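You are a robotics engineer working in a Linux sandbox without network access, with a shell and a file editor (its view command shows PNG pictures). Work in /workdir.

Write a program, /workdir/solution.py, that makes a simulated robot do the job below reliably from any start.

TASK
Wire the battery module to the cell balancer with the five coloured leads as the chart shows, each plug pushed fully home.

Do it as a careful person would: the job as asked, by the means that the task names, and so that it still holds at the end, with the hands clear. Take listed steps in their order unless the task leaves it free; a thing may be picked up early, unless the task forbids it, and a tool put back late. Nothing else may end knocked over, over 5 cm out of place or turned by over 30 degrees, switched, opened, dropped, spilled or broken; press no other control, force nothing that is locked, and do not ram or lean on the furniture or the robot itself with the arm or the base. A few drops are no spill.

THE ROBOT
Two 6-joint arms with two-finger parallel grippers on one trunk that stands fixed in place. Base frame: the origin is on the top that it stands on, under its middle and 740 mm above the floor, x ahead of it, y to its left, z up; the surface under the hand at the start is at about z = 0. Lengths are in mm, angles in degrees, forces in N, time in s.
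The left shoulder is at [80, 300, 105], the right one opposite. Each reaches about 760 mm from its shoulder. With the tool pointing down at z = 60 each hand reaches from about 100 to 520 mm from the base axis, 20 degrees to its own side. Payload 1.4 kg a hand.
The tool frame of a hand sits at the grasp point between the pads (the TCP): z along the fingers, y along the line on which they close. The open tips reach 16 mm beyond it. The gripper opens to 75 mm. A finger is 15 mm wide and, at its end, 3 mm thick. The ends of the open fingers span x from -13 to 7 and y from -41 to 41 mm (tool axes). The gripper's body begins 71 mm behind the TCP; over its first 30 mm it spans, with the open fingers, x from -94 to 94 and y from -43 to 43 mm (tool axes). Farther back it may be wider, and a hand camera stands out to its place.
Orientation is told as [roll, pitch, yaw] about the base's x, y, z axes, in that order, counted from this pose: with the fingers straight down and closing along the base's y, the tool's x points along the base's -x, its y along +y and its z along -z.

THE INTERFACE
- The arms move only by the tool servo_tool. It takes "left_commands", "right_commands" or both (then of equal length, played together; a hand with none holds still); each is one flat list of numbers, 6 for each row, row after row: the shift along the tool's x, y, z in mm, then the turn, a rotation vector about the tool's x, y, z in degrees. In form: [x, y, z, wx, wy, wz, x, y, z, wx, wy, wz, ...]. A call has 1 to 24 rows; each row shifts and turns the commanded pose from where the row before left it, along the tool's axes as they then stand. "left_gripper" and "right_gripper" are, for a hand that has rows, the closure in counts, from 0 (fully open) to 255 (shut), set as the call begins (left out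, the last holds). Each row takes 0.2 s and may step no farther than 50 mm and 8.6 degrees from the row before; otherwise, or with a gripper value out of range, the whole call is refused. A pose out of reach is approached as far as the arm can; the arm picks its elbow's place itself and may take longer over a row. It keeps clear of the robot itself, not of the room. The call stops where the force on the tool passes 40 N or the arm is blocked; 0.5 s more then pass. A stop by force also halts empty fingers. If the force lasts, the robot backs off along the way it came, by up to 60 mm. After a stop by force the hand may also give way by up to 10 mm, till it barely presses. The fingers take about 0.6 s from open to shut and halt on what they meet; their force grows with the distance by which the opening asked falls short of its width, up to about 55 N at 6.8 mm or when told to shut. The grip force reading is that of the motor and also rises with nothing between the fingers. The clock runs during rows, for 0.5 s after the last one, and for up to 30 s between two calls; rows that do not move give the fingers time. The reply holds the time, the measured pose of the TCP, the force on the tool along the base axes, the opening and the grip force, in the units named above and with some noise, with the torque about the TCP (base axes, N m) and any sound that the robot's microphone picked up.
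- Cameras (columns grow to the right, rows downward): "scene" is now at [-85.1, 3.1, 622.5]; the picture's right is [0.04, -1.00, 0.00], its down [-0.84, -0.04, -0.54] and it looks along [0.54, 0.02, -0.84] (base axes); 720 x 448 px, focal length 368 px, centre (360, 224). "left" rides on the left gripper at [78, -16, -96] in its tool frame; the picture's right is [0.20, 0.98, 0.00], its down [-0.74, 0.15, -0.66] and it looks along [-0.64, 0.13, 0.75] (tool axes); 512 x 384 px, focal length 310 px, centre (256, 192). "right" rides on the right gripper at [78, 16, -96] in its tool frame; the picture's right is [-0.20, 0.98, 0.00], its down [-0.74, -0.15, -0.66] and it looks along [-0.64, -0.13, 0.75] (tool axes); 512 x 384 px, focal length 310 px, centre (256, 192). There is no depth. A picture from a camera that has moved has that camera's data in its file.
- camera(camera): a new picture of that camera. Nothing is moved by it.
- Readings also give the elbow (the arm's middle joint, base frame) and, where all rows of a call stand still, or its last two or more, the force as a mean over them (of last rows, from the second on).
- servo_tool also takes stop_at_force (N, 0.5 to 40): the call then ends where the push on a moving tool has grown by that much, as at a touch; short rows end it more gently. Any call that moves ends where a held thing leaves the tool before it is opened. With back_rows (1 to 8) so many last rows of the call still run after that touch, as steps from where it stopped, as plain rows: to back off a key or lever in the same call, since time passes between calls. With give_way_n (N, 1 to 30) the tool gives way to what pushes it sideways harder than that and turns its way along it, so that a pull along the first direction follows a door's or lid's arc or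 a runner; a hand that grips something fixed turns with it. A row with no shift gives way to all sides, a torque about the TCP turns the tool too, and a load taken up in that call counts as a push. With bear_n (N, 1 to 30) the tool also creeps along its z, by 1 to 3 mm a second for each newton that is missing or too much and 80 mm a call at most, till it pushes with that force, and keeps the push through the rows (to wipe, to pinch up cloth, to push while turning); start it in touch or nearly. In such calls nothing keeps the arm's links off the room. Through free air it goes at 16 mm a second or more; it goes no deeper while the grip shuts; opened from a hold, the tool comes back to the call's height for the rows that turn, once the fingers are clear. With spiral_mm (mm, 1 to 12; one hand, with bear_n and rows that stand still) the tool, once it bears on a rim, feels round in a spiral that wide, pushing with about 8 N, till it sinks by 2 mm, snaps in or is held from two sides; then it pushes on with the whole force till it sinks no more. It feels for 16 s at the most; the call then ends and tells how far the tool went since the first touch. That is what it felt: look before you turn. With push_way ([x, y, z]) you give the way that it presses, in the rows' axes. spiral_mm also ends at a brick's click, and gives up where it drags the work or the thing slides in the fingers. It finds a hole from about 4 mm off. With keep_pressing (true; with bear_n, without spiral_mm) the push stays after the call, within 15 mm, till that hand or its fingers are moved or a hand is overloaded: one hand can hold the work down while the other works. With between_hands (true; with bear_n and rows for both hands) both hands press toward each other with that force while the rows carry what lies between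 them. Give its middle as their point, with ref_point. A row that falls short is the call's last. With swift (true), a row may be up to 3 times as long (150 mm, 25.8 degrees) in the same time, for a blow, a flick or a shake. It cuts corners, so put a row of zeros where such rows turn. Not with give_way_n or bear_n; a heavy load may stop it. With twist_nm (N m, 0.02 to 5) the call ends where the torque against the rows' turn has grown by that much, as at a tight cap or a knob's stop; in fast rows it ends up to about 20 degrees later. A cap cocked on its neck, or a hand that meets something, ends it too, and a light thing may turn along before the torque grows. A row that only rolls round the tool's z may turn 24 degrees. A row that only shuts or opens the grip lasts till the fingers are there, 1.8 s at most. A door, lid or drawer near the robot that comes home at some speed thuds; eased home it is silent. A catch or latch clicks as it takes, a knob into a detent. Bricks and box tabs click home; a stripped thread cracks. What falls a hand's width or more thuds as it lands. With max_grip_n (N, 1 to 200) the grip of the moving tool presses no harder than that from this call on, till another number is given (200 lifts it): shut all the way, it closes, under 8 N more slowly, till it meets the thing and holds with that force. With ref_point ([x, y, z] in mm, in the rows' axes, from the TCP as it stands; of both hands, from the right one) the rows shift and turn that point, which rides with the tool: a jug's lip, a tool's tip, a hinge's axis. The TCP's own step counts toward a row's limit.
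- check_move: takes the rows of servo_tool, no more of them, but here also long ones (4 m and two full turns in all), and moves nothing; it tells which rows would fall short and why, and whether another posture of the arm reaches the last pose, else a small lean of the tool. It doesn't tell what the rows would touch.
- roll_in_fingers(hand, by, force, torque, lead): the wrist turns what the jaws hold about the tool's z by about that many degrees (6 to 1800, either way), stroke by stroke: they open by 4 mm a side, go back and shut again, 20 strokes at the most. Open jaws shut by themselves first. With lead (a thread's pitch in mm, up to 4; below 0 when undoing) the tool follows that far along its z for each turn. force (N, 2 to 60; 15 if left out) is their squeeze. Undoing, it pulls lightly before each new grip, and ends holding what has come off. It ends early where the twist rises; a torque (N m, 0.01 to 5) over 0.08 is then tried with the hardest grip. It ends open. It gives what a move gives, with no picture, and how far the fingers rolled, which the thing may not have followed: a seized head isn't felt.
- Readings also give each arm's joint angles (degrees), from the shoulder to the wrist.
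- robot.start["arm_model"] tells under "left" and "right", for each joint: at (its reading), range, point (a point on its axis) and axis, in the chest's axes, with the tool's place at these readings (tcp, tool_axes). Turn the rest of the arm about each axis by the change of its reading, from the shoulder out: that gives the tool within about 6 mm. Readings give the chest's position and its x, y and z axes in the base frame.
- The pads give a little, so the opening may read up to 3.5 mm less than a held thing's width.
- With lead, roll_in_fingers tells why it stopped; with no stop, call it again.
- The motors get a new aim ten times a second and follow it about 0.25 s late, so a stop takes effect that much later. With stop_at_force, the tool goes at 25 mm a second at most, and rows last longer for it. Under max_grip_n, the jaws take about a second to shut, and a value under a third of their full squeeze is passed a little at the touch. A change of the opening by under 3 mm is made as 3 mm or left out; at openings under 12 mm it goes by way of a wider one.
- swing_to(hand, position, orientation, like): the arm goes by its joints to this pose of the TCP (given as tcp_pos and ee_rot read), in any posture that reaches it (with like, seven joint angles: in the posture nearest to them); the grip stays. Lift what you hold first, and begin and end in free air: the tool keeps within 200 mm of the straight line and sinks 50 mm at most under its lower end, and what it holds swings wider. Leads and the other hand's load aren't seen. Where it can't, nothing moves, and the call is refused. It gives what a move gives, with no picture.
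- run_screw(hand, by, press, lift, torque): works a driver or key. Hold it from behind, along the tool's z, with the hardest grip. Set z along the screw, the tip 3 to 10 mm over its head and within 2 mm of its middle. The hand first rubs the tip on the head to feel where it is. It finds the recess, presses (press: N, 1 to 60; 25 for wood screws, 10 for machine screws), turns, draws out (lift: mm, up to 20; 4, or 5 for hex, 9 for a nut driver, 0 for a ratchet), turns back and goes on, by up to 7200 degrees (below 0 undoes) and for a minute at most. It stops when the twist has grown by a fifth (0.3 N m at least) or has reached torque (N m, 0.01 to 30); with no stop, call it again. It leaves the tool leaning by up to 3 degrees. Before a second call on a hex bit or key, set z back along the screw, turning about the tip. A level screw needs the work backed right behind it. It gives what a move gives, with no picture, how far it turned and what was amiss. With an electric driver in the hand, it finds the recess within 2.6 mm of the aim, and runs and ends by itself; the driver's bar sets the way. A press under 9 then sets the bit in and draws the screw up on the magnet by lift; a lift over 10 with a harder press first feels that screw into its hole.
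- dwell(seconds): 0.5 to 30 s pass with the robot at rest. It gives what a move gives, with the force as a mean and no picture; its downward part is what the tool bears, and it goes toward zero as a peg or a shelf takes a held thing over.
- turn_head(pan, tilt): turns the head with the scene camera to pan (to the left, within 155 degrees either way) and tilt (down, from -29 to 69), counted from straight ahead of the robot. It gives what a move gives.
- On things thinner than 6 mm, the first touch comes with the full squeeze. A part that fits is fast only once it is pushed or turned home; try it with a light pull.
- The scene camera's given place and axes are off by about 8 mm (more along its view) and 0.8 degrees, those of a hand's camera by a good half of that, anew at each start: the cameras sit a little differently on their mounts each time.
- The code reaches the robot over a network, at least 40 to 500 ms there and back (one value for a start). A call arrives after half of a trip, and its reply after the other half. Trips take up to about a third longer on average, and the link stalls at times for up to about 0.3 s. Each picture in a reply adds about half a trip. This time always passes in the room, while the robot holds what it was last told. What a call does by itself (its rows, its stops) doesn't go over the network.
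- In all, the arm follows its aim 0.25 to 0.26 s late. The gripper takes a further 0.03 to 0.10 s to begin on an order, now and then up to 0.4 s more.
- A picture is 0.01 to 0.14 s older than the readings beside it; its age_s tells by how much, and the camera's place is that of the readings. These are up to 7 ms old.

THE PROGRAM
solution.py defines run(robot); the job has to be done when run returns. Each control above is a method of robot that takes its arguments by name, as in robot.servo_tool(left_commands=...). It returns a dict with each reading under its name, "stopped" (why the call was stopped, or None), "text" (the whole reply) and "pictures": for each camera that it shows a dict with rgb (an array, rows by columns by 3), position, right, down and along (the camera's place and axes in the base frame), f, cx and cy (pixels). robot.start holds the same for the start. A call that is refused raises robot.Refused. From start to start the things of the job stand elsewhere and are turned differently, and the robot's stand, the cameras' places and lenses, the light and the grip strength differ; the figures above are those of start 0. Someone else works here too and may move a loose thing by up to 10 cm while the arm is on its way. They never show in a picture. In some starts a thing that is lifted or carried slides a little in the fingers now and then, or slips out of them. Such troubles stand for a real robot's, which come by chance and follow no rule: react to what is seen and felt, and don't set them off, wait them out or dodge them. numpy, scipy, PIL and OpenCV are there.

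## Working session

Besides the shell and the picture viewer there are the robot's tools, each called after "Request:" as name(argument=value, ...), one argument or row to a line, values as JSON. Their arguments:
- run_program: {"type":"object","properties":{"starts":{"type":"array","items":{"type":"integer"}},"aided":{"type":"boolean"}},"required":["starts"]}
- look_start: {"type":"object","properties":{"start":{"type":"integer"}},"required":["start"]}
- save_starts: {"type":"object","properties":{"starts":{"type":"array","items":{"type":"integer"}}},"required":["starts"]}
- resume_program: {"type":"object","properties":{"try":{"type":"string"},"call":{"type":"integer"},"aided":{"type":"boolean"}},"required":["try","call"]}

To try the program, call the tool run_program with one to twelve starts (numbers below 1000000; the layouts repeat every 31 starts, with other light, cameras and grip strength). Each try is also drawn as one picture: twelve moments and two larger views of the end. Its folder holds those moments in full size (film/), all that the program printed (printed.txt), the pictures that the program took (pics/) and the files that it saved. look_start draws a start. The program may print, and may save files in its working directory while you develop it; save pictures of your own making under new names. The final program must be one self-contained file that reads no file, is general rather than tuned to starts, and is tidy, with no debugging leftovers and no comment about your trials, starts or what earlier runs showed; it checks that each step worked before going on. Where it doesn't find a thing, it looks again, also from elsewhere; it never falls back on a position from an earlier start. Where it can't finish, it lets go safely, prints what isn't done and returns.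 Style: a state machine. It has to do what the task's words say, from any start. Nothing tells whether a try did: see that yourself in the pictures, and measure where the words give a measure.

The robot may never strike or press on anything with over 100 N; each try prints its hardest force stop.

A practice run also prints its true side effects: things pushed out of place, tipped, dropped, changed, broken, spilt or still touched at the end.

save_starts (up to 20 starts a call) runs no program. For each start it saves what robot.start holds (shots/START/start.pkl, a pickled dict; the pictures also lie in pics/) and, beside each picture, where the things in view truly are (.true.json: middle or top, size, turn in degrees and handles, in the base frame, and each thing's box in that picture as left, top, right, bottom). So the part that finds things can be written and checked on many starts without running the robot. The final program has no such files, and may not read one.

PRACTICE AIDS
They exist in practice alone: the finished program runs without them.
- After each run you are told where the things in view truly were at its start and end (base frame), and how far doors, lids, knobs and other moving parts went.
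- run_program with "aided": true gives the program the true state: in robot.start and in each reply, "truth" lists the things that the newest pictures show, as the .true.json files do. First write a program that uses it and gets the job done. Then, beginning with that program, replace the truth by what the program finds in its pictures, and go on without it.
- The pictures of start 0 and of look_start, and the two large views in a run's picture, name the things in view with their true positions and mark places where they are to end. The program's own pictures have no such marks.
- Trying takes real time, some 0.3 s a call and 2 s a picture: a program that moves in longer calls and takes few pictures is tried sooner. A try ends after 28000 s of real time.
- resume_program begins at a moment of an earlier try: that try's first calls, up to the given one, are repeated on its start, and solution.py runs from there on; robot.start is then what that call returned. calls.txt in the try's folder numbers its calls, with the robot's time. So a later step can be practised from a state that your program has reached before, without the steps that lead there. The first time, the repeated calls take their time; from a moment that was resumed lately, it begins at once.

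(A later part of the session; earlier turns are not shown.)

```bash
cd /workdir && cat src/c_world.py
```

```text
class World:
    """What is known about the cameras, the true places of the hands, the boxes and the plug at hand."""
    # Spreads of a plug's pose about its grip place: when first seen and by how much it may have moved, on the table and in the hand.
    LYING, NUDGED = (8, 6, 0.6, 0, 0.03, 0.15), (3, 3, 0, 0, 0, 0.1)
    HELD, CREEPING, SLIPPED = (1.2, 0.15, 0.8, 0, 0.025, 0.005), (0.3, 0, 0.2, 0, 0.008, 0.001), (3, 0.15, 1.5, 0, 0.1, 0.005)
    IN_SOCKET = (4, 0.3, 0.3, 0, 0.02, 0.02)
    # A plug lies flat or, more rarely, rests on its pin or on its boot.
    WAYS_TO_LIE = ((np.eye(4), 0), (tilted(radians(13), (0, 0, -PLUG_RADIUS)), 0.15), (tilted(radians(-10), (-BARREL, 0, -PLUG_RADIUS)), 0.15))
    # Angles by which a plug may have swung in the fingers, each with the merit that a fit can reach by chance.
    WAYS_TO_SWING = ((0, 0.45), (10, 0.87), (20, 0.87), (-10, 0.45), (-20, 0.45), (-30, 0.45))
    BOX_SHOVED, GEAR_PLAY = (6, 6, 0.05), radians([0.2, 0, 0, 0, 0, 0])

    def __init__(self, robot):
        self.robot, self.belief = robot, Belief()
        self.chains = {hand: Chain(robot.start, hand) for hand in HANDS}
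        self.readings = robot.start
        self.mounts = {hand: inv(self.read_pose(hand)) @ self.given_pose(robot.start["pictures"][hand]) for hand in HANDS}
        self.last_seen_from = {hand: self.joints(hand) for hand in HANDS}
        self.start_afresh()
        for hand in HANDS:
            self.belief.reset(hand + " eye", [4, 4, 5] + [0.007] * 3)
        self.seated = {name: set() for name in BOXES}
        self.belief.reset("girth", [0])
        self.expect_plug(None, np.eye(4), self.LYING)

    def start_afresh(self):
        """Forget where the boxes are, and what has been learnt about the head's camera and the arms."""
        self.belief.reset("scene eye", [7, 7, 12] + [0.014] * 3)
        for hand in HANDS:
            self.belief.reset(hand + " joints", radians([1.5, 1.2, 1.2, 2, 2, 2]))
        for name in self.boxes():
            del self.belief.slots[name]

    @staticmethod
    def given_pose(picture):
        axes = np.transpose([picture[key] for key in ("right", "down", "along")])
        return pose(picture["position"], Rotation.from_matrix(axes).as_matrix())

    def read_pose(self, hand):
        attitude = Rotation.from_euler("xyz", self.readings[hand + "_ee_rot"], degrees=True).as_matrix()
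        return pose(self.readings[hand + "_tcp_pos"], attitude @ tool_attitude(0))

    def joints(self, hand, tool=None):
        rough = radians(self.readings[hand + "_joint angles"])[Chain.JOINTS]
        fine = self.chains[hand].solve(self.read_pose(hand) if tool is None else tool, rough, -0.1)
        return rough if fine is None else fine

    def tool(self, hand, q=None):
        """The true pose of a tool at these joint readings, or at the present ones."""
        return self.chains[hand].forward((self.joints(hand) if q is None else q) + self.belief[hand + " joints"])

    def width(self, hand):
        return self.readings[hand + "_width"]

    def box(self, name):
        return upright(*self.belief[name])

    def boxes(self):
        return {name: self.box(name) for name in BOXES if name in self.belief.slots}

    def socket(self, name, row):
        return self.box(name) @ socket_in_box(row)

    def plug(self):
        """The plug at hand: in the base frame while it lies, in the tool frame while it is held."""
        return self.plug_base @ pose(GRIP_PLACE * X) @ nudge(self.belief["plug"]) @ pose(-GRIP_PLACE * X)

    def expect_plug(self, colour, frame, spread, holder=None):
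        self.plug_colour, self.plug_base, self.holder = colour, frame, holder
        self.belief.reset("plug", spread)

    def scene_view(self, picture=None):
        picture = picture or self.robot.camera(camera="scene")["pictures"]["scene"]
        given, belief = self.given_pose(picture), self.belief
        belief.reset("sway", [1.5] * 3 + [0.002] * 3)
        view = View(picture, ["scene eye", "sway"], lambda: given @ nudge(belief["scene eye"] + belief["sway"]))
        for hand in HANDS:
            self.cover_arm(view, hand)
        self.cover_fixtures(view)
        return view

    def cover_arm(self, view, hand):
        q = self.joints(hand) + self.belief[hand + " joints"]
        tool, points, _ = self.chains[hand].links(q)
        corners = grid(*[(-42, 42)] * 3)
        for a, b in itertools.pairwise(points):
            view.cover(np.vstack([a + corners, b + corners]))
        view.cover(hand_points(hand, self.width(hand)), tool)

    def hand_view(self, hand):
        picture = self.robot.camera(camera=hand)["pictures"][hand]
        belief, mount = self.belief, self.mounts[hand]
        q = self.joints(hand, self.given_pose(picture) @ inv(mount))
        belief.loosen(hand + " joints", 0.006 * np.sqrt(np.abs(q - self.last_seen_from[hand]) + 0.01) + self.GEAR_PLAY)
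        self.last_seen_from[hand] = q
        belief.reset("sway", [0.15] * 3 + [0.0007] * 3)

        def tool():
            return self.tool(hand, q)

        view = View(picture, [hand + " joints", hand + " eye", "sway"],
                    lambda: tool() @ mount @ nudge(belief[hand + " eye"] + belief["sway"]), tool)
        for side in (-1, 1):
            points = finger_points(self.width(hand), side)
            view.cover(points[:5].reshape(-1, 3), tool())
            view.cover(points[4:].reshape(-1, 3), tool())
        view.cover(shell_points(*BODY) - 11 * Z, tool())
        self.cover_arm(view, HANDS[1 - HANDS.index(hand)])
        self.cover_fixtures(view)
        if self.holder == hand:
            self.fit_held_plug(view)
            view.cover(plug_points(), tool() @ self.plug(), 1)
        return view

    def fit_fingers(self, hand):
        """Find how a camera sits on its mount from the open fingers in its picture."""
        view, fingers = self.hand_view(hand), finger_outline(self.width(hand))
        return Fit(self.belief, view, fingers, view.tool, []).run(0.55)

    def seated_plugs(self):
        return [self.socket(name, row) for name, rows in self.seated.items() for row in rows]

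    def cover_fixtures(self, view):
        for plate, place in PLATES:
            view.cover(grid(*np.transpose(box_bounds(plate))), upright(*place, 0), 6)
        view.free_of_fixtures = view.free.copy()
        for frame in self.seated_plugs():
            view.cover(plug_points(0), frame, 1)

    def insist(self, fit, block, spread):
        """Fit a thing where it is believed to be; failing that, allow that it has moved, if the picture is clear about it."""
        if fit(0.5):
            return True
        cov = self.belief.cov.copy()
        self.belief.loosen(block, spread)
        if fit(0.62):
            return True
        self.belief.cov = cov
        return False

    def best_of(self, fit, guesses):
        """Fit a thing from several guesses, and keep the fit of the greatest merit if any has merit."""
        results = [(0, self.plug_base, self.belief.mean, self.belief.cov)]
        for guess in guesses:
            self.belief.mean, self.belief.cov = results[0][2].copy(), results[0][3].copy()
            results.append((fit(*guess), self.plug_base, self.belief.mean, self.belief.cov))
        merit, self.plug_base, self.belief.mean, self.belief.cov = max(results, key=lambda result: result[0])
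        return merit > 0

    def face_in_sight(self, view, name, frame):
        eye, outline = view.camera()[:3, 3], face_outline(BOXES[name], set(ROWS) - self.seated[name])
        visible = view.shows(outline.points, frame) & (apply(inv(frame), eye)[0] < -0.3 * norm(eye - frame[:3, 3]))
        for other, place in self.boxes().items():
            if other != name:
                visible &= ~hidden_by_box(BOXES[other], place, eye, apply(frame, outline.points), 1)
        return selected(outline, visible)

    def fit_box(self, view, name, least_hits=0.45, offset=0):
        """Fit the face of a box; None if too little of it is in sight."""
        outline = self.face_in_sight(view, name, self.box(name))
        if len(outline.points) < 50:
            return None
        return Fit(self.belief, view, outline, lambda: self.box(name), [name]).run(least_hits, offset)

    def anchor(self, view, name, least_hits):
        """Fit a box that may lie far from where it is believed to be. One socket looks like the next, so several fits compete."""
        return self.best_of(lambda *offset: self.fit_box(view, name, least_hits, offset) or 0, grid((0, -22, 22), (0, -34, 34), 0))

    def one_socket_off(self, view, name):
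        """Whether a box matches a picture poorly where it is believed to be, and clearly better one socket to the side."""
        frames = [self.box(name) @ pose(side * SOCKET_PITCH * Y) for side in (0, -1, 1)]
        here, *aside = (view.share_on_edges(self.face_in_sight(view, name, frame), frame) for frame in frames)
        return here < min(0.8, max(aside) - 0.12)

    def find_box(self, view, name):
        """Follow a box where it is believed to be, else search the whole picture for it."""
        if name in self.belief.slots and self.fit_box(view, name):
            return True
        place = search_box(view, BOXES[name])
        if place is None:
            return False
        self.belief.reset(name, (25, 25, 0.07), place)
        return self.anchor(view, name, 0.45)

    def fit_plug(self, view, frame, wanted, least_hits):
        """Fit the plug at hand, and its girth, which gloss and blur change. A short outline has little merit, however well it fits."""
        belief = self.belief
        belief.reset("girth", [0.04])
        outline = plug_outline(self.plug_colour, apply(inv(frame()), view.camera()[:3, 3]))
        outline = selected(outline, wanted(outline))
        fit = Fit(belief, view, outline, lambda: frame() * (1 + belief["girth"] * np.array([0, 1, 1, 0])), ["plug", "girth"])
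        return fit.run(least_hits) * min(len(outline.points) / 26, 1)

    def fit_loose_plug(self, view, least_hits=0.5):
        return self.fit_plug(view, self.plug, lambda outline: view.shows(outline.points, self.plug()), least_hits)

    def best_plug(self, fit, guesses, spread):
        """Fit the plug at hand from several guesses, each a pose and a handicap."""
        def fit_from(frame, handicap):
            self.expect_plug(self.plug_colour, frame, spread, self.holder)
            return fit() - handicap
        return self.best_of(fit_from, guesses)

    def find_lying_plug(self, view, colour, place, least_hits):
        self.expect_plug(colour, place, self.LYING)
        return self.best_plug(lambda: self.fit_loose_plug(view, least_hits), [(place @ way, rarity) for way, rarity in self.WAYS_TO_LIE], self.LYING)

    def fit_held_plug(self, view):
        """Fit the plug where it is believed to be in the fingers; if that fits poorly, allow that it has slid or swung."""
        def frame():
            return view.tool() @ self.plug()

        def fit(least_hits=0.7):
            return self.fit_plug(view, frame, lambda outline: np.abs(view.trace(outline, frame())[1][:, 1]) > 0.6, least_hits)

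        self.belief.loosen("plug", self.CREEPING)
        merit = fit(0.5)
        if merit < 0.8:
            self.best_plug(fit, [(self.plug() @ tilted(radians(angle)), max(merit + 0.12, by_chance)) for angle, by_chance in self.WAYS_TO_SWING],
                           self.SLIPPED)

    def plug_gap(self, view, colour, socket):
        """How far a plug stands out of its socket; None if it can't be made out there."""
        view = copy.copy(view)
        view.free = view.free_of_fixtures
        for guess in (0, 7, 14):
            self.expect_plug(colour, socket @ pose(-guess * X), self.IN_SOCKET)
            if self.fit_loose_plug(view, 0.6):
                return -(inv(socket) @ self.plug())[0, 3]
        return None
```

Request:
run_program(
  starts=[220,227,233,238,245,246,251,256],
  aided=true,
)

```text
start 220: the program ran to its end; ended at 830 s after 470 calls; force stops 0; side effects: none; picture: runs/029_start220/film.png
truly, at the start (base frame, mm): black balance lead middle [210.0, 125.0, 2.0]; black banana plug middle [320.0, 135.0, 6.0], turned -103.0 degrees; black banana plug middle [304.0, 67.0, 6.0], turned -103.0 degrees; white balance lead middle [175.0, -129.0, 3.0]; white banana plug middle [249.0, -48.0, 6.0], turned -60.0 degrees; white banana plug middle [284.0, -108.0, 6.0], turned -61.0 degrees; yellow balance lead middle [356.0, 261.0, 2.0]; yellow banana plug middle [444.0, 326.0, 6.0], turned -72.0 degrees; yellow banana plug middle [465.0, 260.0, 6.0], turned -72.0 degrees; blue balance lead middle [263.0, -337.0, 2.0]; blue banana plug middle [341.0, -260.0, 6.0], turned -64.0 degrees; blue banana plug middle [372.0, -323.0, 6.0], turned -64.0 degrees; red balance lead middle [257.0, -32.0, 2.0]; red banana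 plug middle [361.0, 5.0, 6.0], turned -89.0 degrees; red banana plug middle [362.0, -65.0, 6.0], turned -89.0 degrees; tapped module middle [502.0, 70.0, 57.0], turned -90.0 degrees
truly, at the end (base frame, mm): black balance lead middle [328.0, 38.0, 19.0]; black banana plug middle [425.0, 138.0, 40.0], turned -90.0 degrees; black banana plug middle [410.0, -70.0, 40.0], turned -90.0 degrees; white balance lead middle [327.0, 4.0, 20.0]; white banana plug middle [425.0, 104.0, 40.0], turned -90.0 degrees; white banana plug middle [410.0, -104.0, 40.0], turned -90.0 degrees; yellow balance lead middle [338.0, -26.0, 31.0]; yellow banana plug middle [410.0, -138.0, 40.0], turned -90.0 degrees; yellow banana plug middle [425.0, 70.0, 40.0], turned -90.0 degrees; blue balance lead middle [341.0, -62.0, 32.0]; blue banana plug middle [410.0, -172.0, 40.0], turned -90.0 degrees; blue banana plug middle [425.0, 36.0, 40.0], turned -90.0 degrees; red balance lead middle [328.0, -99.0, 18.0]; red banana plug middle [425.0, 2.0, 40.0], turned -90.0 degrees; red banana plug middle [410.0, -206.0, 40.0], turned -90.0 degrees
seated 10 setbacks 3

start 227: the program ran to its end; ended at 1095 s after 546 calls; force stops 1, the hardest at 40 N; side effects: none; picture: runs/029_start227/film.png
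truly, at the start (base frame, mm): black balance lead middle [256.0, 80.0, 4.0]; black banana plug middle [359.0, 122.0, 6.0], turned -84.0 degrees; black banana plug middle [361.0, 52.0, 6.0], turned -87.0 degrees; white balance lead middle [224.0, -159.0, 2.0]; white banana plug middle [327.0, -121.0, 6.0], turned -88.0 degrees; white banana plug middle [329.0, -191.0, 6.0], turned -88.0 degrees; yellow balance lead middle [304.0, 247.0, 2.0]; yellow banana plug middle [412.0, 227.0, 6.0], turned -119.0 degrees; yellow banana plug middle [378.0, 166.0, 6.0], turned -119.0 degrees; blue balance lead middle [325.0, -299.0, 2.0]; blue banana plug middle [424.0, -251.0, 6.0], turned -83.0 degrees; blue banana plug middle [433.0, -320.0, 6.0], turned -83.0 degrees; red balance lead middle [235.0, -7.0, 3.0]; red banana plug middle [336.0, 13.0, 6.0], turned -101.0 degrees; red banana plug middle [339.0, -58.0, 6.0], turned -99.0 degrees; tapped module middle [487.0, 78.0, 57.0], turned -90.0 degrees
truly, at the end (base frame, mm): black balance lead middle [321.0, 40.0, 20.0]; black banana plug middle [410.0, 146.0, 40.0], turned -90.0 degrees; black banana plug middle [410.0, -70.0, 40.0], turned -90.0 degrees; white balance lead middle [321.0, 3.0, 20.0]; white banana plug middle [410.0, 112.0, 40.0], turned -90.0 degrees; white banana plug middle [410.0, -104.0, 40.0], turned -90.0 degrees; yellow balance lead middle [330.0, -24.0, 32.0]; yellow banana plug middle [410.0, -138.0, 40.0], turned -90.0 degrees; yellow banana plug middle [410.0, 78.0, 40.0], turned -90.0 degrees; blue balance lead middle [333.0, -61.0, 32.0]; blue banana plug middle [410.0, -172.0, 40.0], turned -90.0 degrees; blue banana plug middle [410.0, 44.0, 40.0], turned -89.0 degrees; red balance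 lead middle [323.0, -96.0, 18.0]; red banana plug middle [410.0, 10.0, 40.0], turned -90.0 degrees; red banana plug middle [410.0, -206.0, 40.0], turned -90.0 degrees
seated 10 setbacks 6

start 233: the program ran to its end; ended at 865 s after 433 calls; force stops 0; side effects: none; picture: runs/029_start233/film.png
truly, at the start (base frame, mm): black balance lead middle [296.0, 166.0, 2.0]; black banana plug middle [398.0, 207.0, 6.0], turned -87.0 degrees; black banana plug middle [402.0, 138.0, 6.0], turned -87.0 degrees; white balance lead middle [161.0, 34.0, 2.0]; white banana plug middle [262.0, 78.0, 6.0], turned -85.0 degrees; white banana plug middle [268.0, 8.0, 6.0], turned -85.0 degrees; yellow balance lead middle [348.0, 434.0, 2.0]; yellow banana plug middle [457.0, 416.0, 6.0], turned -118.0 degrees; yellow banana plug middle [424.0, 355.0, 6.0], turned -118.0 degrees; blue balance lead middle [399.0, -176.0, 2.0]; blue banana plug middle [513.0, -194.0, 6.0], turned -128.0 degrees; blue banana plug middle [470.0, -249.0, 6.0], turned -128.0 degrees; red balance lead middle [250.0, 25.0, 3.0]; red banana plug middle [348.0, 75.0, 6.0], turned -82.0 degrees; red banana plug middle [357.0, 6.0, 6.0], turned -82.0 degrees; tapped module middle [523.0, 180.0, 57.0], turned -89.0 degrees
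truly, at the end (base frame, mm): black balance lead middle [341.0, 143.0, 18.0]; black banana plug middle [445.0, 247.0, 40.0], turned -89.0 degrees; black banana plug middle [410.0, 30.0, 40.0], turned -90.0 degrees; white balance lead middle [339.0, 111.0, 22.0]; white banana plug middle [445.0, 213.0, 40.0], turned -89.0 degrees; white banana plug middle [410.0, -4.0, 40.0], turned -90.0 degrees; yellow balance lead middle [351.0, 80.0, 31.0]; yellow banana plug middle [410.0, -38.0, 40.0], turned -91.0 degrees; yellow banana plug middle [446.0, 179.0, 40.0], turned -89.0 degrees; blue balance lead middle [350.0, 42.0, 35.0]; blue banana plug middle [410.0, -72.0, 40.0], turned -90.0 degrees; blue banana plug middle [446.0, 145.0, 40.0], turned -89.0 degrees; red balance lead middle [341.0, 9.0, 18.0]; red banana plug middle [447.0, 111.0, 40.0], turned -89.0 degrees; red banana plug middle [410.0, -106.0, 40.0], turned -91.0 degrees
seated 10 setbacks 2

start 238: the program ran to its end; ended at 816 s after 536 calls; force stops 0; side effects: none; picture: runs/029_start238/film.png
truly, at the start (base frame, mm): black balance lead middle [240.0, -16.0, 2.0]; black banana plug middle [338.0, 34.0, 6.0], turned -82.0 degrees; black banana plug middle [348.0, -35.0, 6.0], turned -82.0 degrees; white balance lead middle [216.0, -233.0, 2.0]; white banana plug middle [325.0, -200.0, 6.0], turned -91.0 degrees; white banana plug middle [314.0, -269.0, 6.0], turned -91.0 degrees; yellow balance lead middle [212.0, 105.0, 2.0]; yellow banana plug middle [304.0, 166.0, 6.0], turned -75.0 degrees; yellow banana plug middle [322.0, 99.0, 6.0], turned -75.0 degrees; blue balance lead middle [288.0, -338.0, 2.0]; blue banana plug middle [394.0, -369.0, 6.0],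 turned -125.0 degrees; blue banana plug middle [354.0, -427.0, 6.0], turned -125.0 degrees; red balance lead middle [267.0, -125.0, 2.0]; red banana plug middle [358.0, -74.0, 6.0], turned -79.0 degrees; red banana plug middle [381.0, -139.0, 6.0], turned -84.0 degrees; tapped module middle [501.0, -22.0, 57.0], turned -80.0 degrees
truly, at the end (base frame, mm): black balance lead middle [320.0, -73.0, 19.0]; black banana plug middle [414.0, 32.0, 40.0], turned -80.0 degrees; black banana plug middle [410.0, -170.0, 40.0], turned -90.0 degrees; white balance lead middle [323.0, -109.0, 21.0]; white banana plug middle [419.0, -2.0, 40.0], turned -80.0 degrees; white banana plug middle [410.0, -204.0, 40.0], turned -90.0 degrees; yellow balance lead middle [339.0, -138.0, 33.0]; yellow banana plug middle [410.0, -238.0, 40.0], turned -90.0 degrees; yellow banana plug middle [425.0, -35.0, 40.0], turned -80.0 degrees; blue balance lead middle [339.0, -169.0, 35.0]; blue banana plug middle [410.0, -272.0, 40.0], turned -90.0 degrees; blue banana plug middle [431.0, -69.0, 40.0], turned -81.0 degrees; red balance lead middle [332.0, -202.0, 19.0]; red banana plug middle [437.0, -102.0, 40.0], turned -80.0 degrees; red banana plug middle [410.0, -306.0, 40.0], turned -89.0 degrees
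seated 10 setbacks 2

start 245: the program ran to its end; ended at 724 s after 419 calls; force stops 1, the hardest at 40 N; side effects: none; picture: runs/029_start245/film.png
truly, at the start (base frame, mm): black balance lead middle [251.0, 5.0, 2.0]; black banana plug middle [359.0, 28.0, 6.0], turned -97.0 degrees; black banana plug middle [351.0, -41.0, 6.0], turned -97.0 degrees; white balance lead middle [201.0, -287.0, 2.0]; white banana plug middle [275.0, -206.0, 6.0], turned -61.0 degrees; white banana plug middle [309.0, -267.0, 6.0], turned -61.0 degrees; yellow balance lead middle [314.0, 139.0, 2.0]; yellow banana plug middle [395.0, 214.0, 6.0], turned -66.0 degrees; yellow banana plug middle [423.0, 150.0, 6.0], turned -66.0 degrees; blue balance lead middle [281.0, -421.0, 2.0]; blue banana plug middle [380.0, -373.0, 6.0], turned -83.0 degrees; blue banana plug middle [389.0, -442.0, 6.0], turned -83.0 degrees; red balance lead middle [271.0, -155.0, 2.0]; red banana plug middle [373.0, -125.0, 6.0], turned -86.0 degrees; red banana plug middle [378.0, -194.0, 6.0], turned -86.0 degrees; tapped module middle [497.0, -14.0, 57.0], turned -85.0 degrees
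truly, at the end (base frame, mm): black balance lead middle [323.0, -63.0, 19.0]; black banana plug middle [414.0, 46.0, 40.0], turned -84.0 degrees; black banana plug middle [410.0, -170.0, 40.0], turned -90.0 degrees; white balance lead middle [339.0, -108.0, 31.0]; white banana plug middle [410.0, -204.0, 40.0], turned -90.0 degrees; white banana plug middle [417.0, 13.0, 40.0], turned -84.0 degrees; yellow balance lead middle [337.0, -126.0, 31.0]; yellow banana plug middle [410.0, -238.0, 40.0], turned -91.0 degrees; yellow banana plug middle [420.0, -21.0, 40.0], turned -84.0 degrees; blue balance lead middle [337.0, -158.0, 32.0]; blue banana plug middle [410.0, -272.0, 40.0], turned -90.0 degrees; blue banana plug middle [424.0, -55.0, 40.0], turned -84.0 degrees; red balance lead middle [331.0, -190.0, 19.0]; red banana plug middle [427.0, -89.0, 40.0], turned -84.0 degrees; red banana plug middle [410.0, -306.0, 40.0], turned -89.0 degrees
seated 10 setbacks 2

start 246: the program ran to its end; ended at 809 s after 434 calls; force stops 0; side effects: none; picture: runs/029_start246/film.png
truly, at the start (base frame, mm): black balance lead middle [349.0, 252.0, 3.0]; black banana plug middle [447.0, 213.0, 6.0], turned -128.0 degrees; black banana plug middle [415.0, 162.0, 6.0], turned -132.0 degrees; white balance lead middle [203.0, 71.0, 2.0]; white banana plug middle [307.0, 37.0, 6.0], turned -127.0 degrees; white banana plug middle [266.0, -19.0, 6.0], turned -127.0 degrees; yellow balance lead middle [511.0, 359.0, 2.0]; yellow banana plug middle [592.0, 284.0, 6.0], turned -151.0 degrees; yellow banana plug middle [531.0, 251.0, 6.0], turned -151.0 degrees; blue balance lead middle [150.0, -45.0, 2.0]; blue banana plug middle [251.0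, -88.0, 6.0], turned -132.0 degrees; blue banana plug middle [205.0, -140.0, 6.0], turned -132.0 degrees; red balance lead middle [298.0, 177.0, 2.0]; red banana plug middle [389.0, 117.0, 6.0], turned -141.0 degrees; red banana plug middle [334.0, 73.0, 6.0], turned -142.0 degrees; tapped module middle [568.0, 64.0, 57.0], turned -117.0 degrees
truly, at the end (base frame, mm): black balance lead middle [384.0, 144.0, 19.0]; black banana plug middle [530.0, 159.0, 40.0], turned -117.0 degrees; black banana plug middle [382.0, 14.0, 40.0], turned -135.0 degrees; white balance lead middle [370.0, 122.0, 24.0]; white banana plug middle [515.0, 129.0, 40.0], turned -117.0 degrees; white banana plug middle [358.0, -10.0, 40.0], turned -135.0 degrees; yellow balance lead middle [361.0, 81.0, 33.0]; yellow banana plug middle [334.0, -34.0, 40.0], turned -135.0 degrees; yellow banana plug middle [499.0, 99.0, 40.0], turned -117.0 degrees; blue balance lead middle [340.0, 65.0, 36.0]; blue banana plug middle [310.0, -58.0, 40.0], turned -135.0 degrees; blue banana plug middle [484.0, 68.0, 40.0], turned -117.0 degrees; red balance lead middle [315.0, 41.0, 19.0]; red banana plug middle [469.0, 38.0, 40.0], turned -117.0 degrees; red banana plug middle [286.0, -82.0, 40.0], turned -135.0 degrees
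seated 10 setbacks 3

start 251: the program ran to its end; ended at 874 s after 466 calls; force stops 0; side effects: none; picture: runs/029_start251/film.png
truly, at the start (base frame, mm): black balance lead middle [210.0, 125.0, 2.0]; black banana plug middle [320.0, 135.0, 6.0], turned -103.0 degrees; black banana plug middle [304.0, 67.0, 6.0], turned -103.0 degrees; white balance lead middle [175.0, -129.0, 3.0]; white banana plug middle [249.0, -48.0, 6.0], turned -60.0 degrees; white banana plug middle [284.0, -108.0, 6.0], turned -61.0 degrees; yellow balance lead middle [356.0, 261.0, 2.0]; yellow banana plug middle [444.0, 326.0, 6.0], turned -72.0 degrees; yellow banana plug middle [465.0, 260.0, 6.0], turned -72.0 degrees; blue balance lead middle [263.0, -337.0, 2.0]; blue banana plug middle [341.0, -260.0, 6.0], turned -64.0 degrees; blue banana plug middle [372.0, -323.0, 6.0], turned -64.0 degrees; red balance lead middle [257.0, -32.0, 2.0]; red banana plug middle [361.0, 5.0, 6.0], turned -89.0 degrees; red banana plug middle [362.0, -65.0, 6.0], turned -89.0 degrees; tapped module middle [502.0, 70.0, 57.0], turned -90.0 degrees
truly, at the end (base frame, mm): black balance lead middle [328.0, 41.0, 20.0]; black banana plug middle [425.0, 138.0, 40.0], turned -90.0 degrees; black banana plug middle [410.0, -70.0, 40.0], turned -90.0 degrees; white balance lead middle [337.0, 4.0, 30.0]; white banana plug middle [410.0, -104.0, 40.0], turned -91.0 degrees; white banana plug middle [425.0, 104.0, 40.0], turned -90.0 degrees; yellow balance lead middle [335.0, -21.0, 33.0]; yellow banana plug middle [410.0, -138.0, 40.0], turned -91.0 degrees; yellow banana plug middle [425.0, 70.0, 40.0], turned -90.0 degrees; blue balance lead middle [341.0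, -61.0, 32.0]; blue banana plug middle [410.0, -172.0, 40.0], turned -90.0 degrees; blue banana plug middle [425.0, 36.0, 40.0], turned -90.0 degrees; red balance lead middle [329.0, -99.0, 17.0]; red banana plug middle [425.0, 2.0, 40.0], turned -90.0 degrees; red banana plug middle [410.0, -206.0, 40.0], turned -90.0 degrees
seated 10 setbacks 3

start 256: the program ran to its end; ended at 941 s after 483 calls; force stops 0; side effects: none; picture: runs/029_start256/film.png
truly, at the start (base frame, mm): black balance lead middle [215.0, 89.0, 3.0]; black banana plug middle [321.0, 120.0, 6.0], turned -92.0 degrees; black banana plug middle [318.0, 50.0, 6.0], turned -92.0 degrees; white balance lead middle [242.0, -174.0, 2.0]; white banana plug middle [333.0, -113.0, 6.0], turned -75.0 degrees; white banana plug middle [352.0, -180.0, 6.0], turned -75.0 degrees; yellow balance lead middle [220.0, 259.0, 2.0]; yellow banana plug middle [326.0, 230.0, 6.0], turned -124.0 degrees; yellow banana plug middle [287.0, 172.0, 6.0], turned -124.0 degrees; blue balance lead middle [380.0, -317.0, 2.0]; blue banana plug middle [474.0, -259.0, 6.0], turned -77.0 degrees; blue banana plug middle [489.0, -327.0, 6.0], turned -77.0 degrees; red balance lead middle [248.0, 46.0, 2.0]; red banana plug middle [351.0, 84.0, 6.0], turned -89.0 degrees; red banana plug middle [353.0, 14.0, 6.0], turned -89.0 degrees; tapped module middle [487.0, 87.0, 57.0], turned -84.0 degrees
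truly, at the end (base frame, mm): black balance lead middle [318.0, 36.0, 19.0]; black banana plug middle [403.0, 147.0, 40.0], turned -84.0 degrees; black banana plug middle [410.0, -70.0, 40.0], turned -90.0 degrees; white balance lead middle [332.0, -1.0, 32.0]; white banana plug middle [410.0, -104.0, 40.0], turned -90.0 degrees; white banana plug middle [407.0, 113.0, 40.0], turned -84.0 degrees; yellow balance lead middle [348.0, -44.0, 30.0]; yellow banana plug middle [411.0, 79.0, 40.0], turned -84.0 degrees; yellow banana plug middle [410.0, -138.0, 40.0], turned -90.0 degrees; blue balance lead middle [336.0, -62.0, 35.0]; blue banana plug middle [410.0, -172.0, 40.0], turned -90.0 degrees; blue banana plug middle [414.0, 45.0, 40.0], turned -84.0 degrees; red balance lead middle [325.0, -97.0, 19.0]; red banana plug middle [418.0, 12.0, 40.0], turned -84.0 degrees; red banana plug middle [410.0, -206.0, 40.0], turned -90.0 degrees
seated 10 setbacks 3
```

```bash
cd /workdir && cat dev/sum.sh && sh dev/sum.sh 029 150
```

```text
#!/bin/sh
# short account of runs: tasks, setbacks, stops
for d in runs/$1*; do echo "##### $d"; grep -E "== TASK|== EXP|== HID|^[a-z_]+: |!!|Not done|All ten|END|Traceback|Error" $d/out.txt | cut -c1-${2:-150}; done
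##### runs/029_start220
  == TASK Plugg red cover 0.0 (372 10 6 h0) right module lean 0 cost 1
  == TASK Plugg red cover 0.0 (374 -62 6 h7) left balancer lean -15 cost 24
  == HIDDEN white (134 -130 6 h126)
  == TASK Plugg black cover 0.0 (326 142 6 h-7) right module lean 0 cost 14
  == HIDDEN white (133 -134 6 h130)
  == TASK Plugg black cover 0.0 (311 61 6 h-38) left balancer lean 0 cost 0
  == HIDDEN white (132 -137 6 h134)
  == TASK Drawi white cover 0.0 (225 -172 6 h28) right DRAW to (269 -336 6 h81) cost 516
  == EXPECT (287 -207 6 h69) (155 -170 6 h130) [[0.0, -10.0, 0.0], [0.0, -10.0, 0.0]]
  == TASK Drawi white cover 0.0 (210 -97 6 h-10) left DRAW to (95 103 6 h-57) cost 232
  == EXPECT (170 11 6 h-46) (251 -60 6 h-36) [[-2.0, -10.0, -25.0], [0.0, -10.0, 0.0]]
  == TASK Drawi white cover 0.0 (132 65 6 h-55) left DRAW to (167 100 6 h-76) cost 81
  == EXPECT (183 -23 6 h-57) (167 21 6 h-52) [[0.0, -10.0, 0.0], [0.0, -10.0, 0.0]]
  == TASK Plugg white cover 0.0 (185 -47 6 h-52) left balancer lean 0 cost 7
  == TASK Plugg white cover 0.0 (210 66 6 h90) right module lean 0 cost 9
  == TASK Plugg yellow cover 0.0 (471 277 6 h23) left module lean 30 cost 3
  == TASK Plugg yellow cover 0.0 (405 307 6 h38) left balancer lean 0 cost -9
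  == TASK Plugg blue cover 0.0 (355 -251 6 h23) right balancer lean 42 cost 48
  == TASK Plugg blue cover 0.0 (393 -315 6 h-23) right module lean 0 cost -13
gaps: module bla[-0.3  0.  -0.1] red[-0.2 -0.3 -0.2] whi[-0.1 -0.  -0.1] yel[-0.2 -0.1 -0.1] blu[-0.2 -0.4 -0.4]
gaps: balancer bla[0.1 0.1 0. ] red[0.5 0.7 0.5] whi[0.2 0.3 0.3] yel[0.4 0.4 0.3] blu[-0.   0.2  0.3]
All ten plugs are home.
END t 829.6 cpu 85 setbacks 3
##### runs/029_start227
  == HIDDEN blue (464 -261 6 h-1)
  == TASK Plugg red cover 0.0 (344 6 6 h-7) left module lean 0 cost 0
  == HIDDEN blue (464 -260 6 h0)
  == TASK Plugg red cover 0.0 (348 -66 6 h-7) left balancer lean -15 cost 24
  == HIDDEN blue (465 -258 6 h2)
  == TASK Drawi black cover 0.0 (238 -33 6 h-50) left DRAW to (195 -58 6 h-52) cost 35
  == EXPECT (330 27 6 h41) (334 87 6 h42) [[0.0, -10.0, 0.0], [0.0, -10.0, 0.0]]
  == HIDDEN blue (465 -258 6 h2)
  == TASK Drawi black cover 0.0 (182 -14 6 h87) left DRAW to (154 92 6 h51) cost 68
  == EXPECT (329 91 6 h37) (291 4 6 h-13) [[16.0, -0.0, 179.0], [16.0, -0.0, 179.0]]
  == HIDDEN blue (465 -258 6 h2)
  == TASK Drawi black cover 0.0 (262 -20 6 h-13) left DRAW to (262 60 6 h-58) cost 57
  == EXPECT (293 -2 6 h-55) (312 84 6 h7) [[0.0, -10.0, 0.0], [0.0, -10.0, 0.0]]
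  == HIDDEN blue (465 -258 6 h2)
  == TASK Plugg black cover 0.0 (312 72 6 h-45) left module lean 30 cost 22
  == HIDDEN blue (466 -260 6 h0)
  == TASK Plugg black cover 0.0 (291 10 6 h-60) left balancer lean 0 cost 3
  == HIDDEN blue (466 -261 6 h-1)
  == TASK Drawi white cover 0.0 (192 -116 6 h15) right DRAW to (132 106 6 h-41) cost 196
  == EXPECT (207 -15 6 h-53) (233 -71 6 h-54) [[14.0, -3.0, 154.0], [16.0, -0.0, 179.0]]
  == HIDDEN blue (466 -261 6 h-1)
  == TASK Drawi white cover 0.0 (112 108 6 h12) right DRAW to (181 148 6 h-17) cost 75
  == EXPECT (211 -7 6 h-55) (182 -43 6 h-65) [[0.0, -10.0, 0.0], [0.0, -10.0, 0.0]]
  == HIDDEN blue (466 -256 6 h7)
  == TASK Plugg white cover 0.0 (166 -40 6 h-75) left balancer lean 0 cost 8
  == HIDDEN blue (466 -261 6 h-1)
  == TASK Plugg white cover 0.0 (249 17 6 h68) right module lean 0 cost 6
  == HIDDEN blue (464 -258 6 h5)
  == TASK Plugg yellow cover 0.0 (390 157 6 h-30) left module lean 30 cost 10
  == HIDDEN blue (465 -260 6 h2)
  == TASK Plugg yellow cover 0.0 (422 220 6 h15) left balancer lean 0 cost -4
  == TASK Drawi blue cover 0.0 (258 -304 6 h-84) right DRAW to (258 -444 6 h-40) cost 86
  == EXPECT (406 -344 6 h12) (362 -311 6 h38) [[0.0, -10.0, 0.0], [0.0, -10.0, 0.0]]
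  == TASK Plugg blue cover 0.0 (360 -296 6 h45) right balancer lean 42 cost 44
      !! stop stopped in row 2 (right hand): the force on the tool passed its limit at 40 N (the readings are from after the
  == TASK Plugg blue cover 0.0 (409 -345 6 h-23) right module lean 0 cost -16
gaps: module bla[-0.2 -0.2  0.1] red[ 0.   0.1 -0. ] whi[-0.2 -0.1  0.1] yel[-0.2  0.   0. ] blu[-0.3 -0.2 -0.1]
gaps: balancer bla[-0.4 -0.2 -0.2] red[ 0.2 -0.1  0.1] whi[-0.8 -0.2 -0.1] yel[-0.2 -0.2 -0.2] blu[0.7 0.6 0.5]
All ten plugs are home.
END t 1095.0 cpu 75 setbacks 6
##### runs/029_start233
  == TASK Plugg red cover 0.0 (354 74 6 h7) right module lean -15 cost 20
  == TASK Plugg red cover 0.0 (362 -0 6 h7) left balancer lean 0 cost 6
  == TASK Plugg black cover 0.0 (402 202 6 h0) left module lean -42 cost 56
  == TASK Plugg black cover 0.0 (406 130 6 h-7) left balancer lean 0 cost -4
  == TASK Plugg white cover 0.0 (272 12 6 h7) left balancer lean 0 cost 0
  == TASK Plugg white cover 0.0 (269 91 6 h53) right module lean 15 cost 25
  == TASK Plugg yellow cover 0.0 (431 349 6 h-23) left module lean 30 cost 38
  == TASK Plugg yellow cover 0.0 (447 403 6 h38) left balancer lean 0 cost -18
  == TASK Drawi blue cover 0.0 (382 -220 6 h-12) right DRAW to (346 -255 6 h3) cost 54
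  == EXPECT (474 -221 6 h-11) (469 -263 6 h-38) [[0.0, -10.0, 0.0], [0.0, -10.0, 0.0]]
      !! stop stopped in row 4 (right hand): the held thing left the tool; the commanded pose is now the measured one
  == TASK Drawi blue cover 0.0 (309 -236 6 h-39) right DRAW to (269 -305 6 h-8) cost 62
  == EXPECT (403 -276 6 h-5) (457 -222 6 h10) [[0.0, -10.0, 0.0], [0.0, -10.0, 0.0]]
  == TASK Plugg blue cover 0.0 (442 -212 6 h0) right balancer lean -15 cost -4
  == TASK Plugg blue cover 0.0 (402 -288 6 h-45) right module lean 0 cost -7
gaps: module bla[-0.3 -0.2 -0.1] red[-0.1 -0.1 -0.1] whi[-0.3 -0.2 -0. ] yel[-0.2 -0.2 -0.3] blu[-0.5 -0.5 -0.3]
gaps: balancer bla[-0.4 -0.2 -0.3] red[0.2 0.2 0.2] whi[-0.4 -0.1  0.1] yel[ 0.2  0.1 -0. ] blu[-0.1 -0.1 -0.1]
All ten plugs are home.
END t 864.5 cpu 52 setbacks 2
##### runs/029_start238
  == TASK Plugg red cover 0.0 (372 -64 6 h15) left module lean -15 cost 18
  == TASK Plugg red cover 0.0 (394 -132 6 h15) right balancer lean 42 cost 45
  == TASK Plugg black cover 0.0 (350 42 6 h7) left module lean 0 cost -4
  == TASK Plugg black cover 0.0 (362 -30 6 h0) left balancer lean 0 cost 10
  == TASK Drawi white cover 0.0 (175 -195 6 h54) left DRAW to (120 -99 6 h26) cost 109
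  == EXPECT (270 -172 6 h-18) (256 -214 6 h-30) [[44.0, -0.0, 175.0], [44.0, -0.0, 175.0]]
  == TASK Plugg white cover 0.0 (262 -233 6 h-30) right balancer lean -42 cost 8
  == TASK Plugg white cover 0.0 (292 -130 6 h45) right module lean -30 cost 15
enter: the pin didn't find the hole
  == TASK Plugg white cover 0.0 (249 -89 6 h68) right module lean -42 cost 85
  == TASK Plugg yellow cover 0.0 (336 110 6 h15) left module lean 0 cost -4
  == TASK Plugg yellow cover 0.0 (311 177 6 h68) right balancer lean -15 cost 124
  == TASK Plugg blue cover 0.0 (412 -367 6 h-30) right balancer lean 42 cost 43
  == TASK Plugg blue cover 0.0 (371 -427 6 h-38) right module lean -30 cost 32
gaps: module bla[-0.4] red[-0.2] whi[-0.2] yel[-0.1] blu[-0.3]
gaps: balancer bla[-0.4 -0.1 -0.3] red[ 0. -0. -0.] whi[-0.9 -0.3 -0.5] yel[ 0.1 -0.   0.1] blu[-0.2 -0.3 -0.3]
All ten plugs are home.
END t 815.8 cpu 58 setbacks 2
##### runs/029_start245
  == TASK Plugg red cover 0.0 (386 -120 6 h0) left module lean 0 cost 10
  == TASK Plugg red cover 0.0 (390 -186 6 h-7) right balancer lean 42 cost 44
  == TASK Plugg black cover 0.0 (366 40 6 h0) left module lean 0 cost -5
  == TASK Plugg black cover 0.0 (360 -30 6 h0) left balancer lean 0 cost 9
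  == TASK Drawi white cover 0.0 (214 -326 6 h26) right DRAW to (251 -461 6 h72) cost 616
  == EXPECT (278 -336 6 h67) (279 -248 6 h63) [[2.0, -10.0, 25.0], [0.0, -10.0, 0.0]]
  == TASK Plugg white cover 0.0 (238 -284 6 h75) right balancer lean -42 cost 6
      !! stop stopped in row 2 (right hand): the force on the tool passed its limit at 40 N (the readings are from after the
  == TASK Press white cover 1.0 (423 -190 40 h2) left balancer lean -15 cost 10
  == TASK Plugg white cover 0.0 (299 -339 6 h-52) right module lean -15 cost -5
  == TASK Plugg yellow cover 0.0 (429 167 6 h23) left module lean 0 cost -8
  == TASK Plugg yellow cover 0.0 (372 208 6 h45) left balancer lean -15 cost 11
  == TASK Plugg blue cover 0.0 (396 -360 6 h7) right balancer lean 42 cost 44
  == TASK Plugg blue cover 0.0 (412 -429 6 h-30) right module lean -30 cost -3
gaps: module bla[-0.3 -0.4] red[-0.1  0.1] whi[-0.2 -0.3] yel[-0.1 -0.2] blu[-0.4 -0.4]
gaps: balancer bla[-0.2  0.  -0.1] red[-0.1 -0.  -0.1] whi[-0.9  0.1  0. ] yel[ 0.  -0.  -0.1] blu[-0.3 -0.6 -0.3]
All ten plugs are home.
END t 724.0 cpu 66 setbacks 2
##### runs/029_start246
  == TASK Plugg red cover 0.0 (399 109 6 h-52) left module lean -30 cost 115
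  == TASK Plugg red cover 0.0 (332 58 6 h-75) left balancer lean 42 cost 43
  == TASK Plugg black cover 0.0 (453 209 6 h-38) left module lean -42 cost 40
  == TASK Plugg black cover 0.0 (417 151 6 h-52) left balancer lean -42 cost 60
  == TASK Drawi white cover 0.0 (188 130 6 h7) left DRAW to (273 277 6 h-44) cost 104
  == EXPECT (285 119 6 h-75) (260 90 6 h-84) [[0.0, -10.0, 0.0], [0.0, -10.0, 0.0]]
      !! stop stopped in row 2 (left hand): the held thing left the tool; the commanded pose is now the measured one
  == TASK Drawi white cover 0.0 (210 128 6 h-22) right DRAW to (254 293 6 h-66) cost 190
  == EXPECT (273 149 6 h-78) (260 90 6 h-79) [[67.0, -0.0, 167.0], [67.0, -0.0, 167.0]]
  == TASK Plugg white cover 0.0 (214 134 6 h-82) left balancer lean -42 cost 368
  == TASK Plugg white cover 0.0 (308 164 6 h15) left module lean -42 cost 52
  == TASK Plugg yellow cover 0.0 (539 248 6 h-60) left module lean -30 cost 100
  == TASK Plugg yellow cover 0.0 (600 282 6 h7) left balancer lean 15 cost 127
  == TASK Drawi blue cover 0.0 (151 12 6 h-22) right DRAW to (187 147 6 h-60) cost 81
  == EXPECT (215 4 6 h-71) (199 -53 6 h-77) [[16.0, -0.0, 179.0], [16.0, -0.0, 179.0]]
  == TASK Plugg blue cover 0.0 (206 0 6 h-75) left balancer lean 42 cost 58
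  == TASK Plugg blue cover 0.0 (138 -14 6 h-105) left module lean -30 cost 119
gaps: module 
gaps: balancer bla[-0.1 -0.1 -0.2  0.2] red[-0.5  0.1  0.  -0.1] whi[-0.5 -0.3 -0.6  0.1] yel[-0.3 -0.1  0.1  0.2] blu[-0.4 -0.1 -0.3 -0.1]
All ten plugs are home.
END t 809.1 cpu 87 setbacks 3
##### runs/029_start251
  == TASK Plugg red cover 0.0 (374 10 6 h0) right module lean 0 cost 1
  == TASK Plugg red cover 0.0 (378 -60 6 h7) left balancer lean -15 cost 23
  == HIDDEN white (136 -137 6 h129)
  == TASK Plugg black cover 0.0 (328 138 6 h-15) left module lean 30 cost 21
  == HIDDEN white (135 -137 6 h130)
  == TASK Plugg black cover 0.0 (315 59 6 h-38) left balancer lean 0 cost 0
  == HIDDEN white (134 -139 6 h133)
  == TASK Drawi white cover 0.0 (220 -178 6 h22) right DRAW to (264 -342 6 h74) cost 508
  == EXPECT (287 -207 6 h66) (160 -178 6 h127) [[0.0, -10.0, 0.0], [0.0, -10.0, 0.0]]
  == TASK Drawi white cover 0.0 (272 -172 6 h57) right DRAW to (251 -250 6 h66) cost 114
  == EXPECT (275 -180 6 h70) (297 -231 6 h68) [[0.0, -10.0, 0.0], [0.0, -10.0, 0.0]]
  == TASK Plugg white cover 0.0 (274 -178 6 h75) right balancer lean -30 cost 607
  == TASK Plugg white cover 0.0 (307 -225 6 h-38) right module lean 0 cost -6
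  == TASK Plugg yellow cover 0.0 (471 275 6 h23) left module lean 30 cost 3
  == TASK Plugg yellow cover 0.0 (405 305 6 h38) left balancer lean 0 cost -9
  == TASK Plugg blue cover 0.0 (357 -251 6 h23) right balancer lean 42 cost 47
  == TASK Plugg blue cover 0.0 (393 -315 6 h-23) right module lean 0 cost -13
gaps: module bla[-0.2  0.  -0.1] red[-0.1 -0.3 -0.1] whi[-0.2  0.  -0.1] yel[-0.2 -0.2 -0.1] blu[ 0.  -0.3 -0.3]
gaps: balancer bla[-0.3 -0.3 -0.1] red[0.2 0.2 0.3] whi[0.7 0.8 0.9] yel[-0.1 -0.1  0.1] blu[-0.  -0.2 -0.3]
  == TASK Press white cover 1.0 (425 -95 40 h1) left balancer lean 0 cost 0
gaps: module bla[-0.1  0.  -0.1] red[ 0.  -0.1  0.1] whi[-0.2 -0.  -0.1] yel[-0.3 -0.1 -0.1] blu[-0.1 -0.2 -0.2]
gaps: balancer bla[-0.3 -0.2 -0.3] red[0.1 0.3 0.2] whi[-0.  -0.2 -0.3] yel[-0.1 -0.   0. ] blu[ 0.  -0.  -0.2]
All ten plugs are home.
END t 873.5 cpu 71 setbacks 3
##### runs/029_start256
  == HIDDEN blue (498 -264 6 h-4)
  == TASK Plugg black cover 0.0 (320 124 6 h0) left module lean 15 cost 5
  == HIDDEN blue (498 -261 6 h-1)
  == TASK Plugg black cover 0.0 (318 50 6 h-15) left balancer lean 0 cost 1
  == HIDDEN blue (497 -261 6 h-4)
  == TASK Drawi red cover 0.0 (182 75 6 h64) right DRAW to (122 -147 6 h114) cost 176
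  == EXPECT (218 -11 6 h49) (253 -28 6 h35) [[0.0, -10.0, 0.0], [0.0, -10.0, 0.0]]
      !! stop stopped in row 2 (right hand): the held thing left the tool; the commanded pose is now the measured one
  == HIDDEN blue (496 -262 6 h-4)
  == TASK Plugg white cover 0.0 (334 -106 6 h15) left balancer lean 0 cost 10
  == HIDDEN blue (498 -261 6 h-6)
  == TASK Plugg white cover 0.0 (356 -176 6 h0) right module lean 0 cost -3
  == HIDDEN blue (498 -257 6 h-1)
  == TASK Drawi red cover 0.0 (213 -104 6 h61) left DRAW to (163 -104 6 h40) cost 65
  == EXPECT (246 -43 6 h45) (201 -2 6 h60) [[16.0, -0.0, 179.0], [16.0, -0.0, 179.0]]
  == HIDDEN blue (498 -257 6 h-1)
  == TASK Plugg red cover 0.0 (203 -5 6 h38) right module lean -15 cost 11
  == HIDDEN blue (499 -258 6 h-2)
  == TASK Plugg red cover 0.0 (263 -76 6 h-60) left balancer lean -15 cost 24
  == HIDDEN blue (498 -256 6 h0)
  == TASK Plugg yellow cover 0.0 (316 235 6 h-30) left module lean 0 cost -16
  == HIDDEN blue (498 -258 6 h-4)
  == TASK Plugg yellow cover 0.3 (286 178 6 h82) right balancer lean -15 cost 69
  == HIDDEN blue (498 -258 6 h-4)
  == TASK Drawi blue cover 0.0 (333 -347 6 h-40) right DRAW to (237 -402 6 h-31) cost 66
  == EXPECT (401 -346 6 h18) (404 -309 6 h23) [[0.0, -10.0, 0.0], [0.0, -10.0, 0.0]]
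  == TASK Plugg blue cover 0.0 (367 -287 6 h23) right balancer lean 42 cost 46
  == TASK Plugg blue cover 0.0 (398 -351 6 h-30) right module lean 0 cost -8
gaps: module bla[-0.2  0.   0.1] red[-0.1 -0.   0.1] whi[-0.1 -0.   0. ] yel[-0.1 -0.1 -0.1] blu[-0.2 -0.2 -0.1]
gaps: balancer bla[-0.3 -0.3 -0.2] red[0.3 0.1 0.3] whi[-0.7 -0.3 -0.6] yel[-0.1 -0.1  0.1] blu[-0.3 -0.4 -0.1]
All ten plugs are home.
END t 941.3 cpu 98 setbacks 3
```

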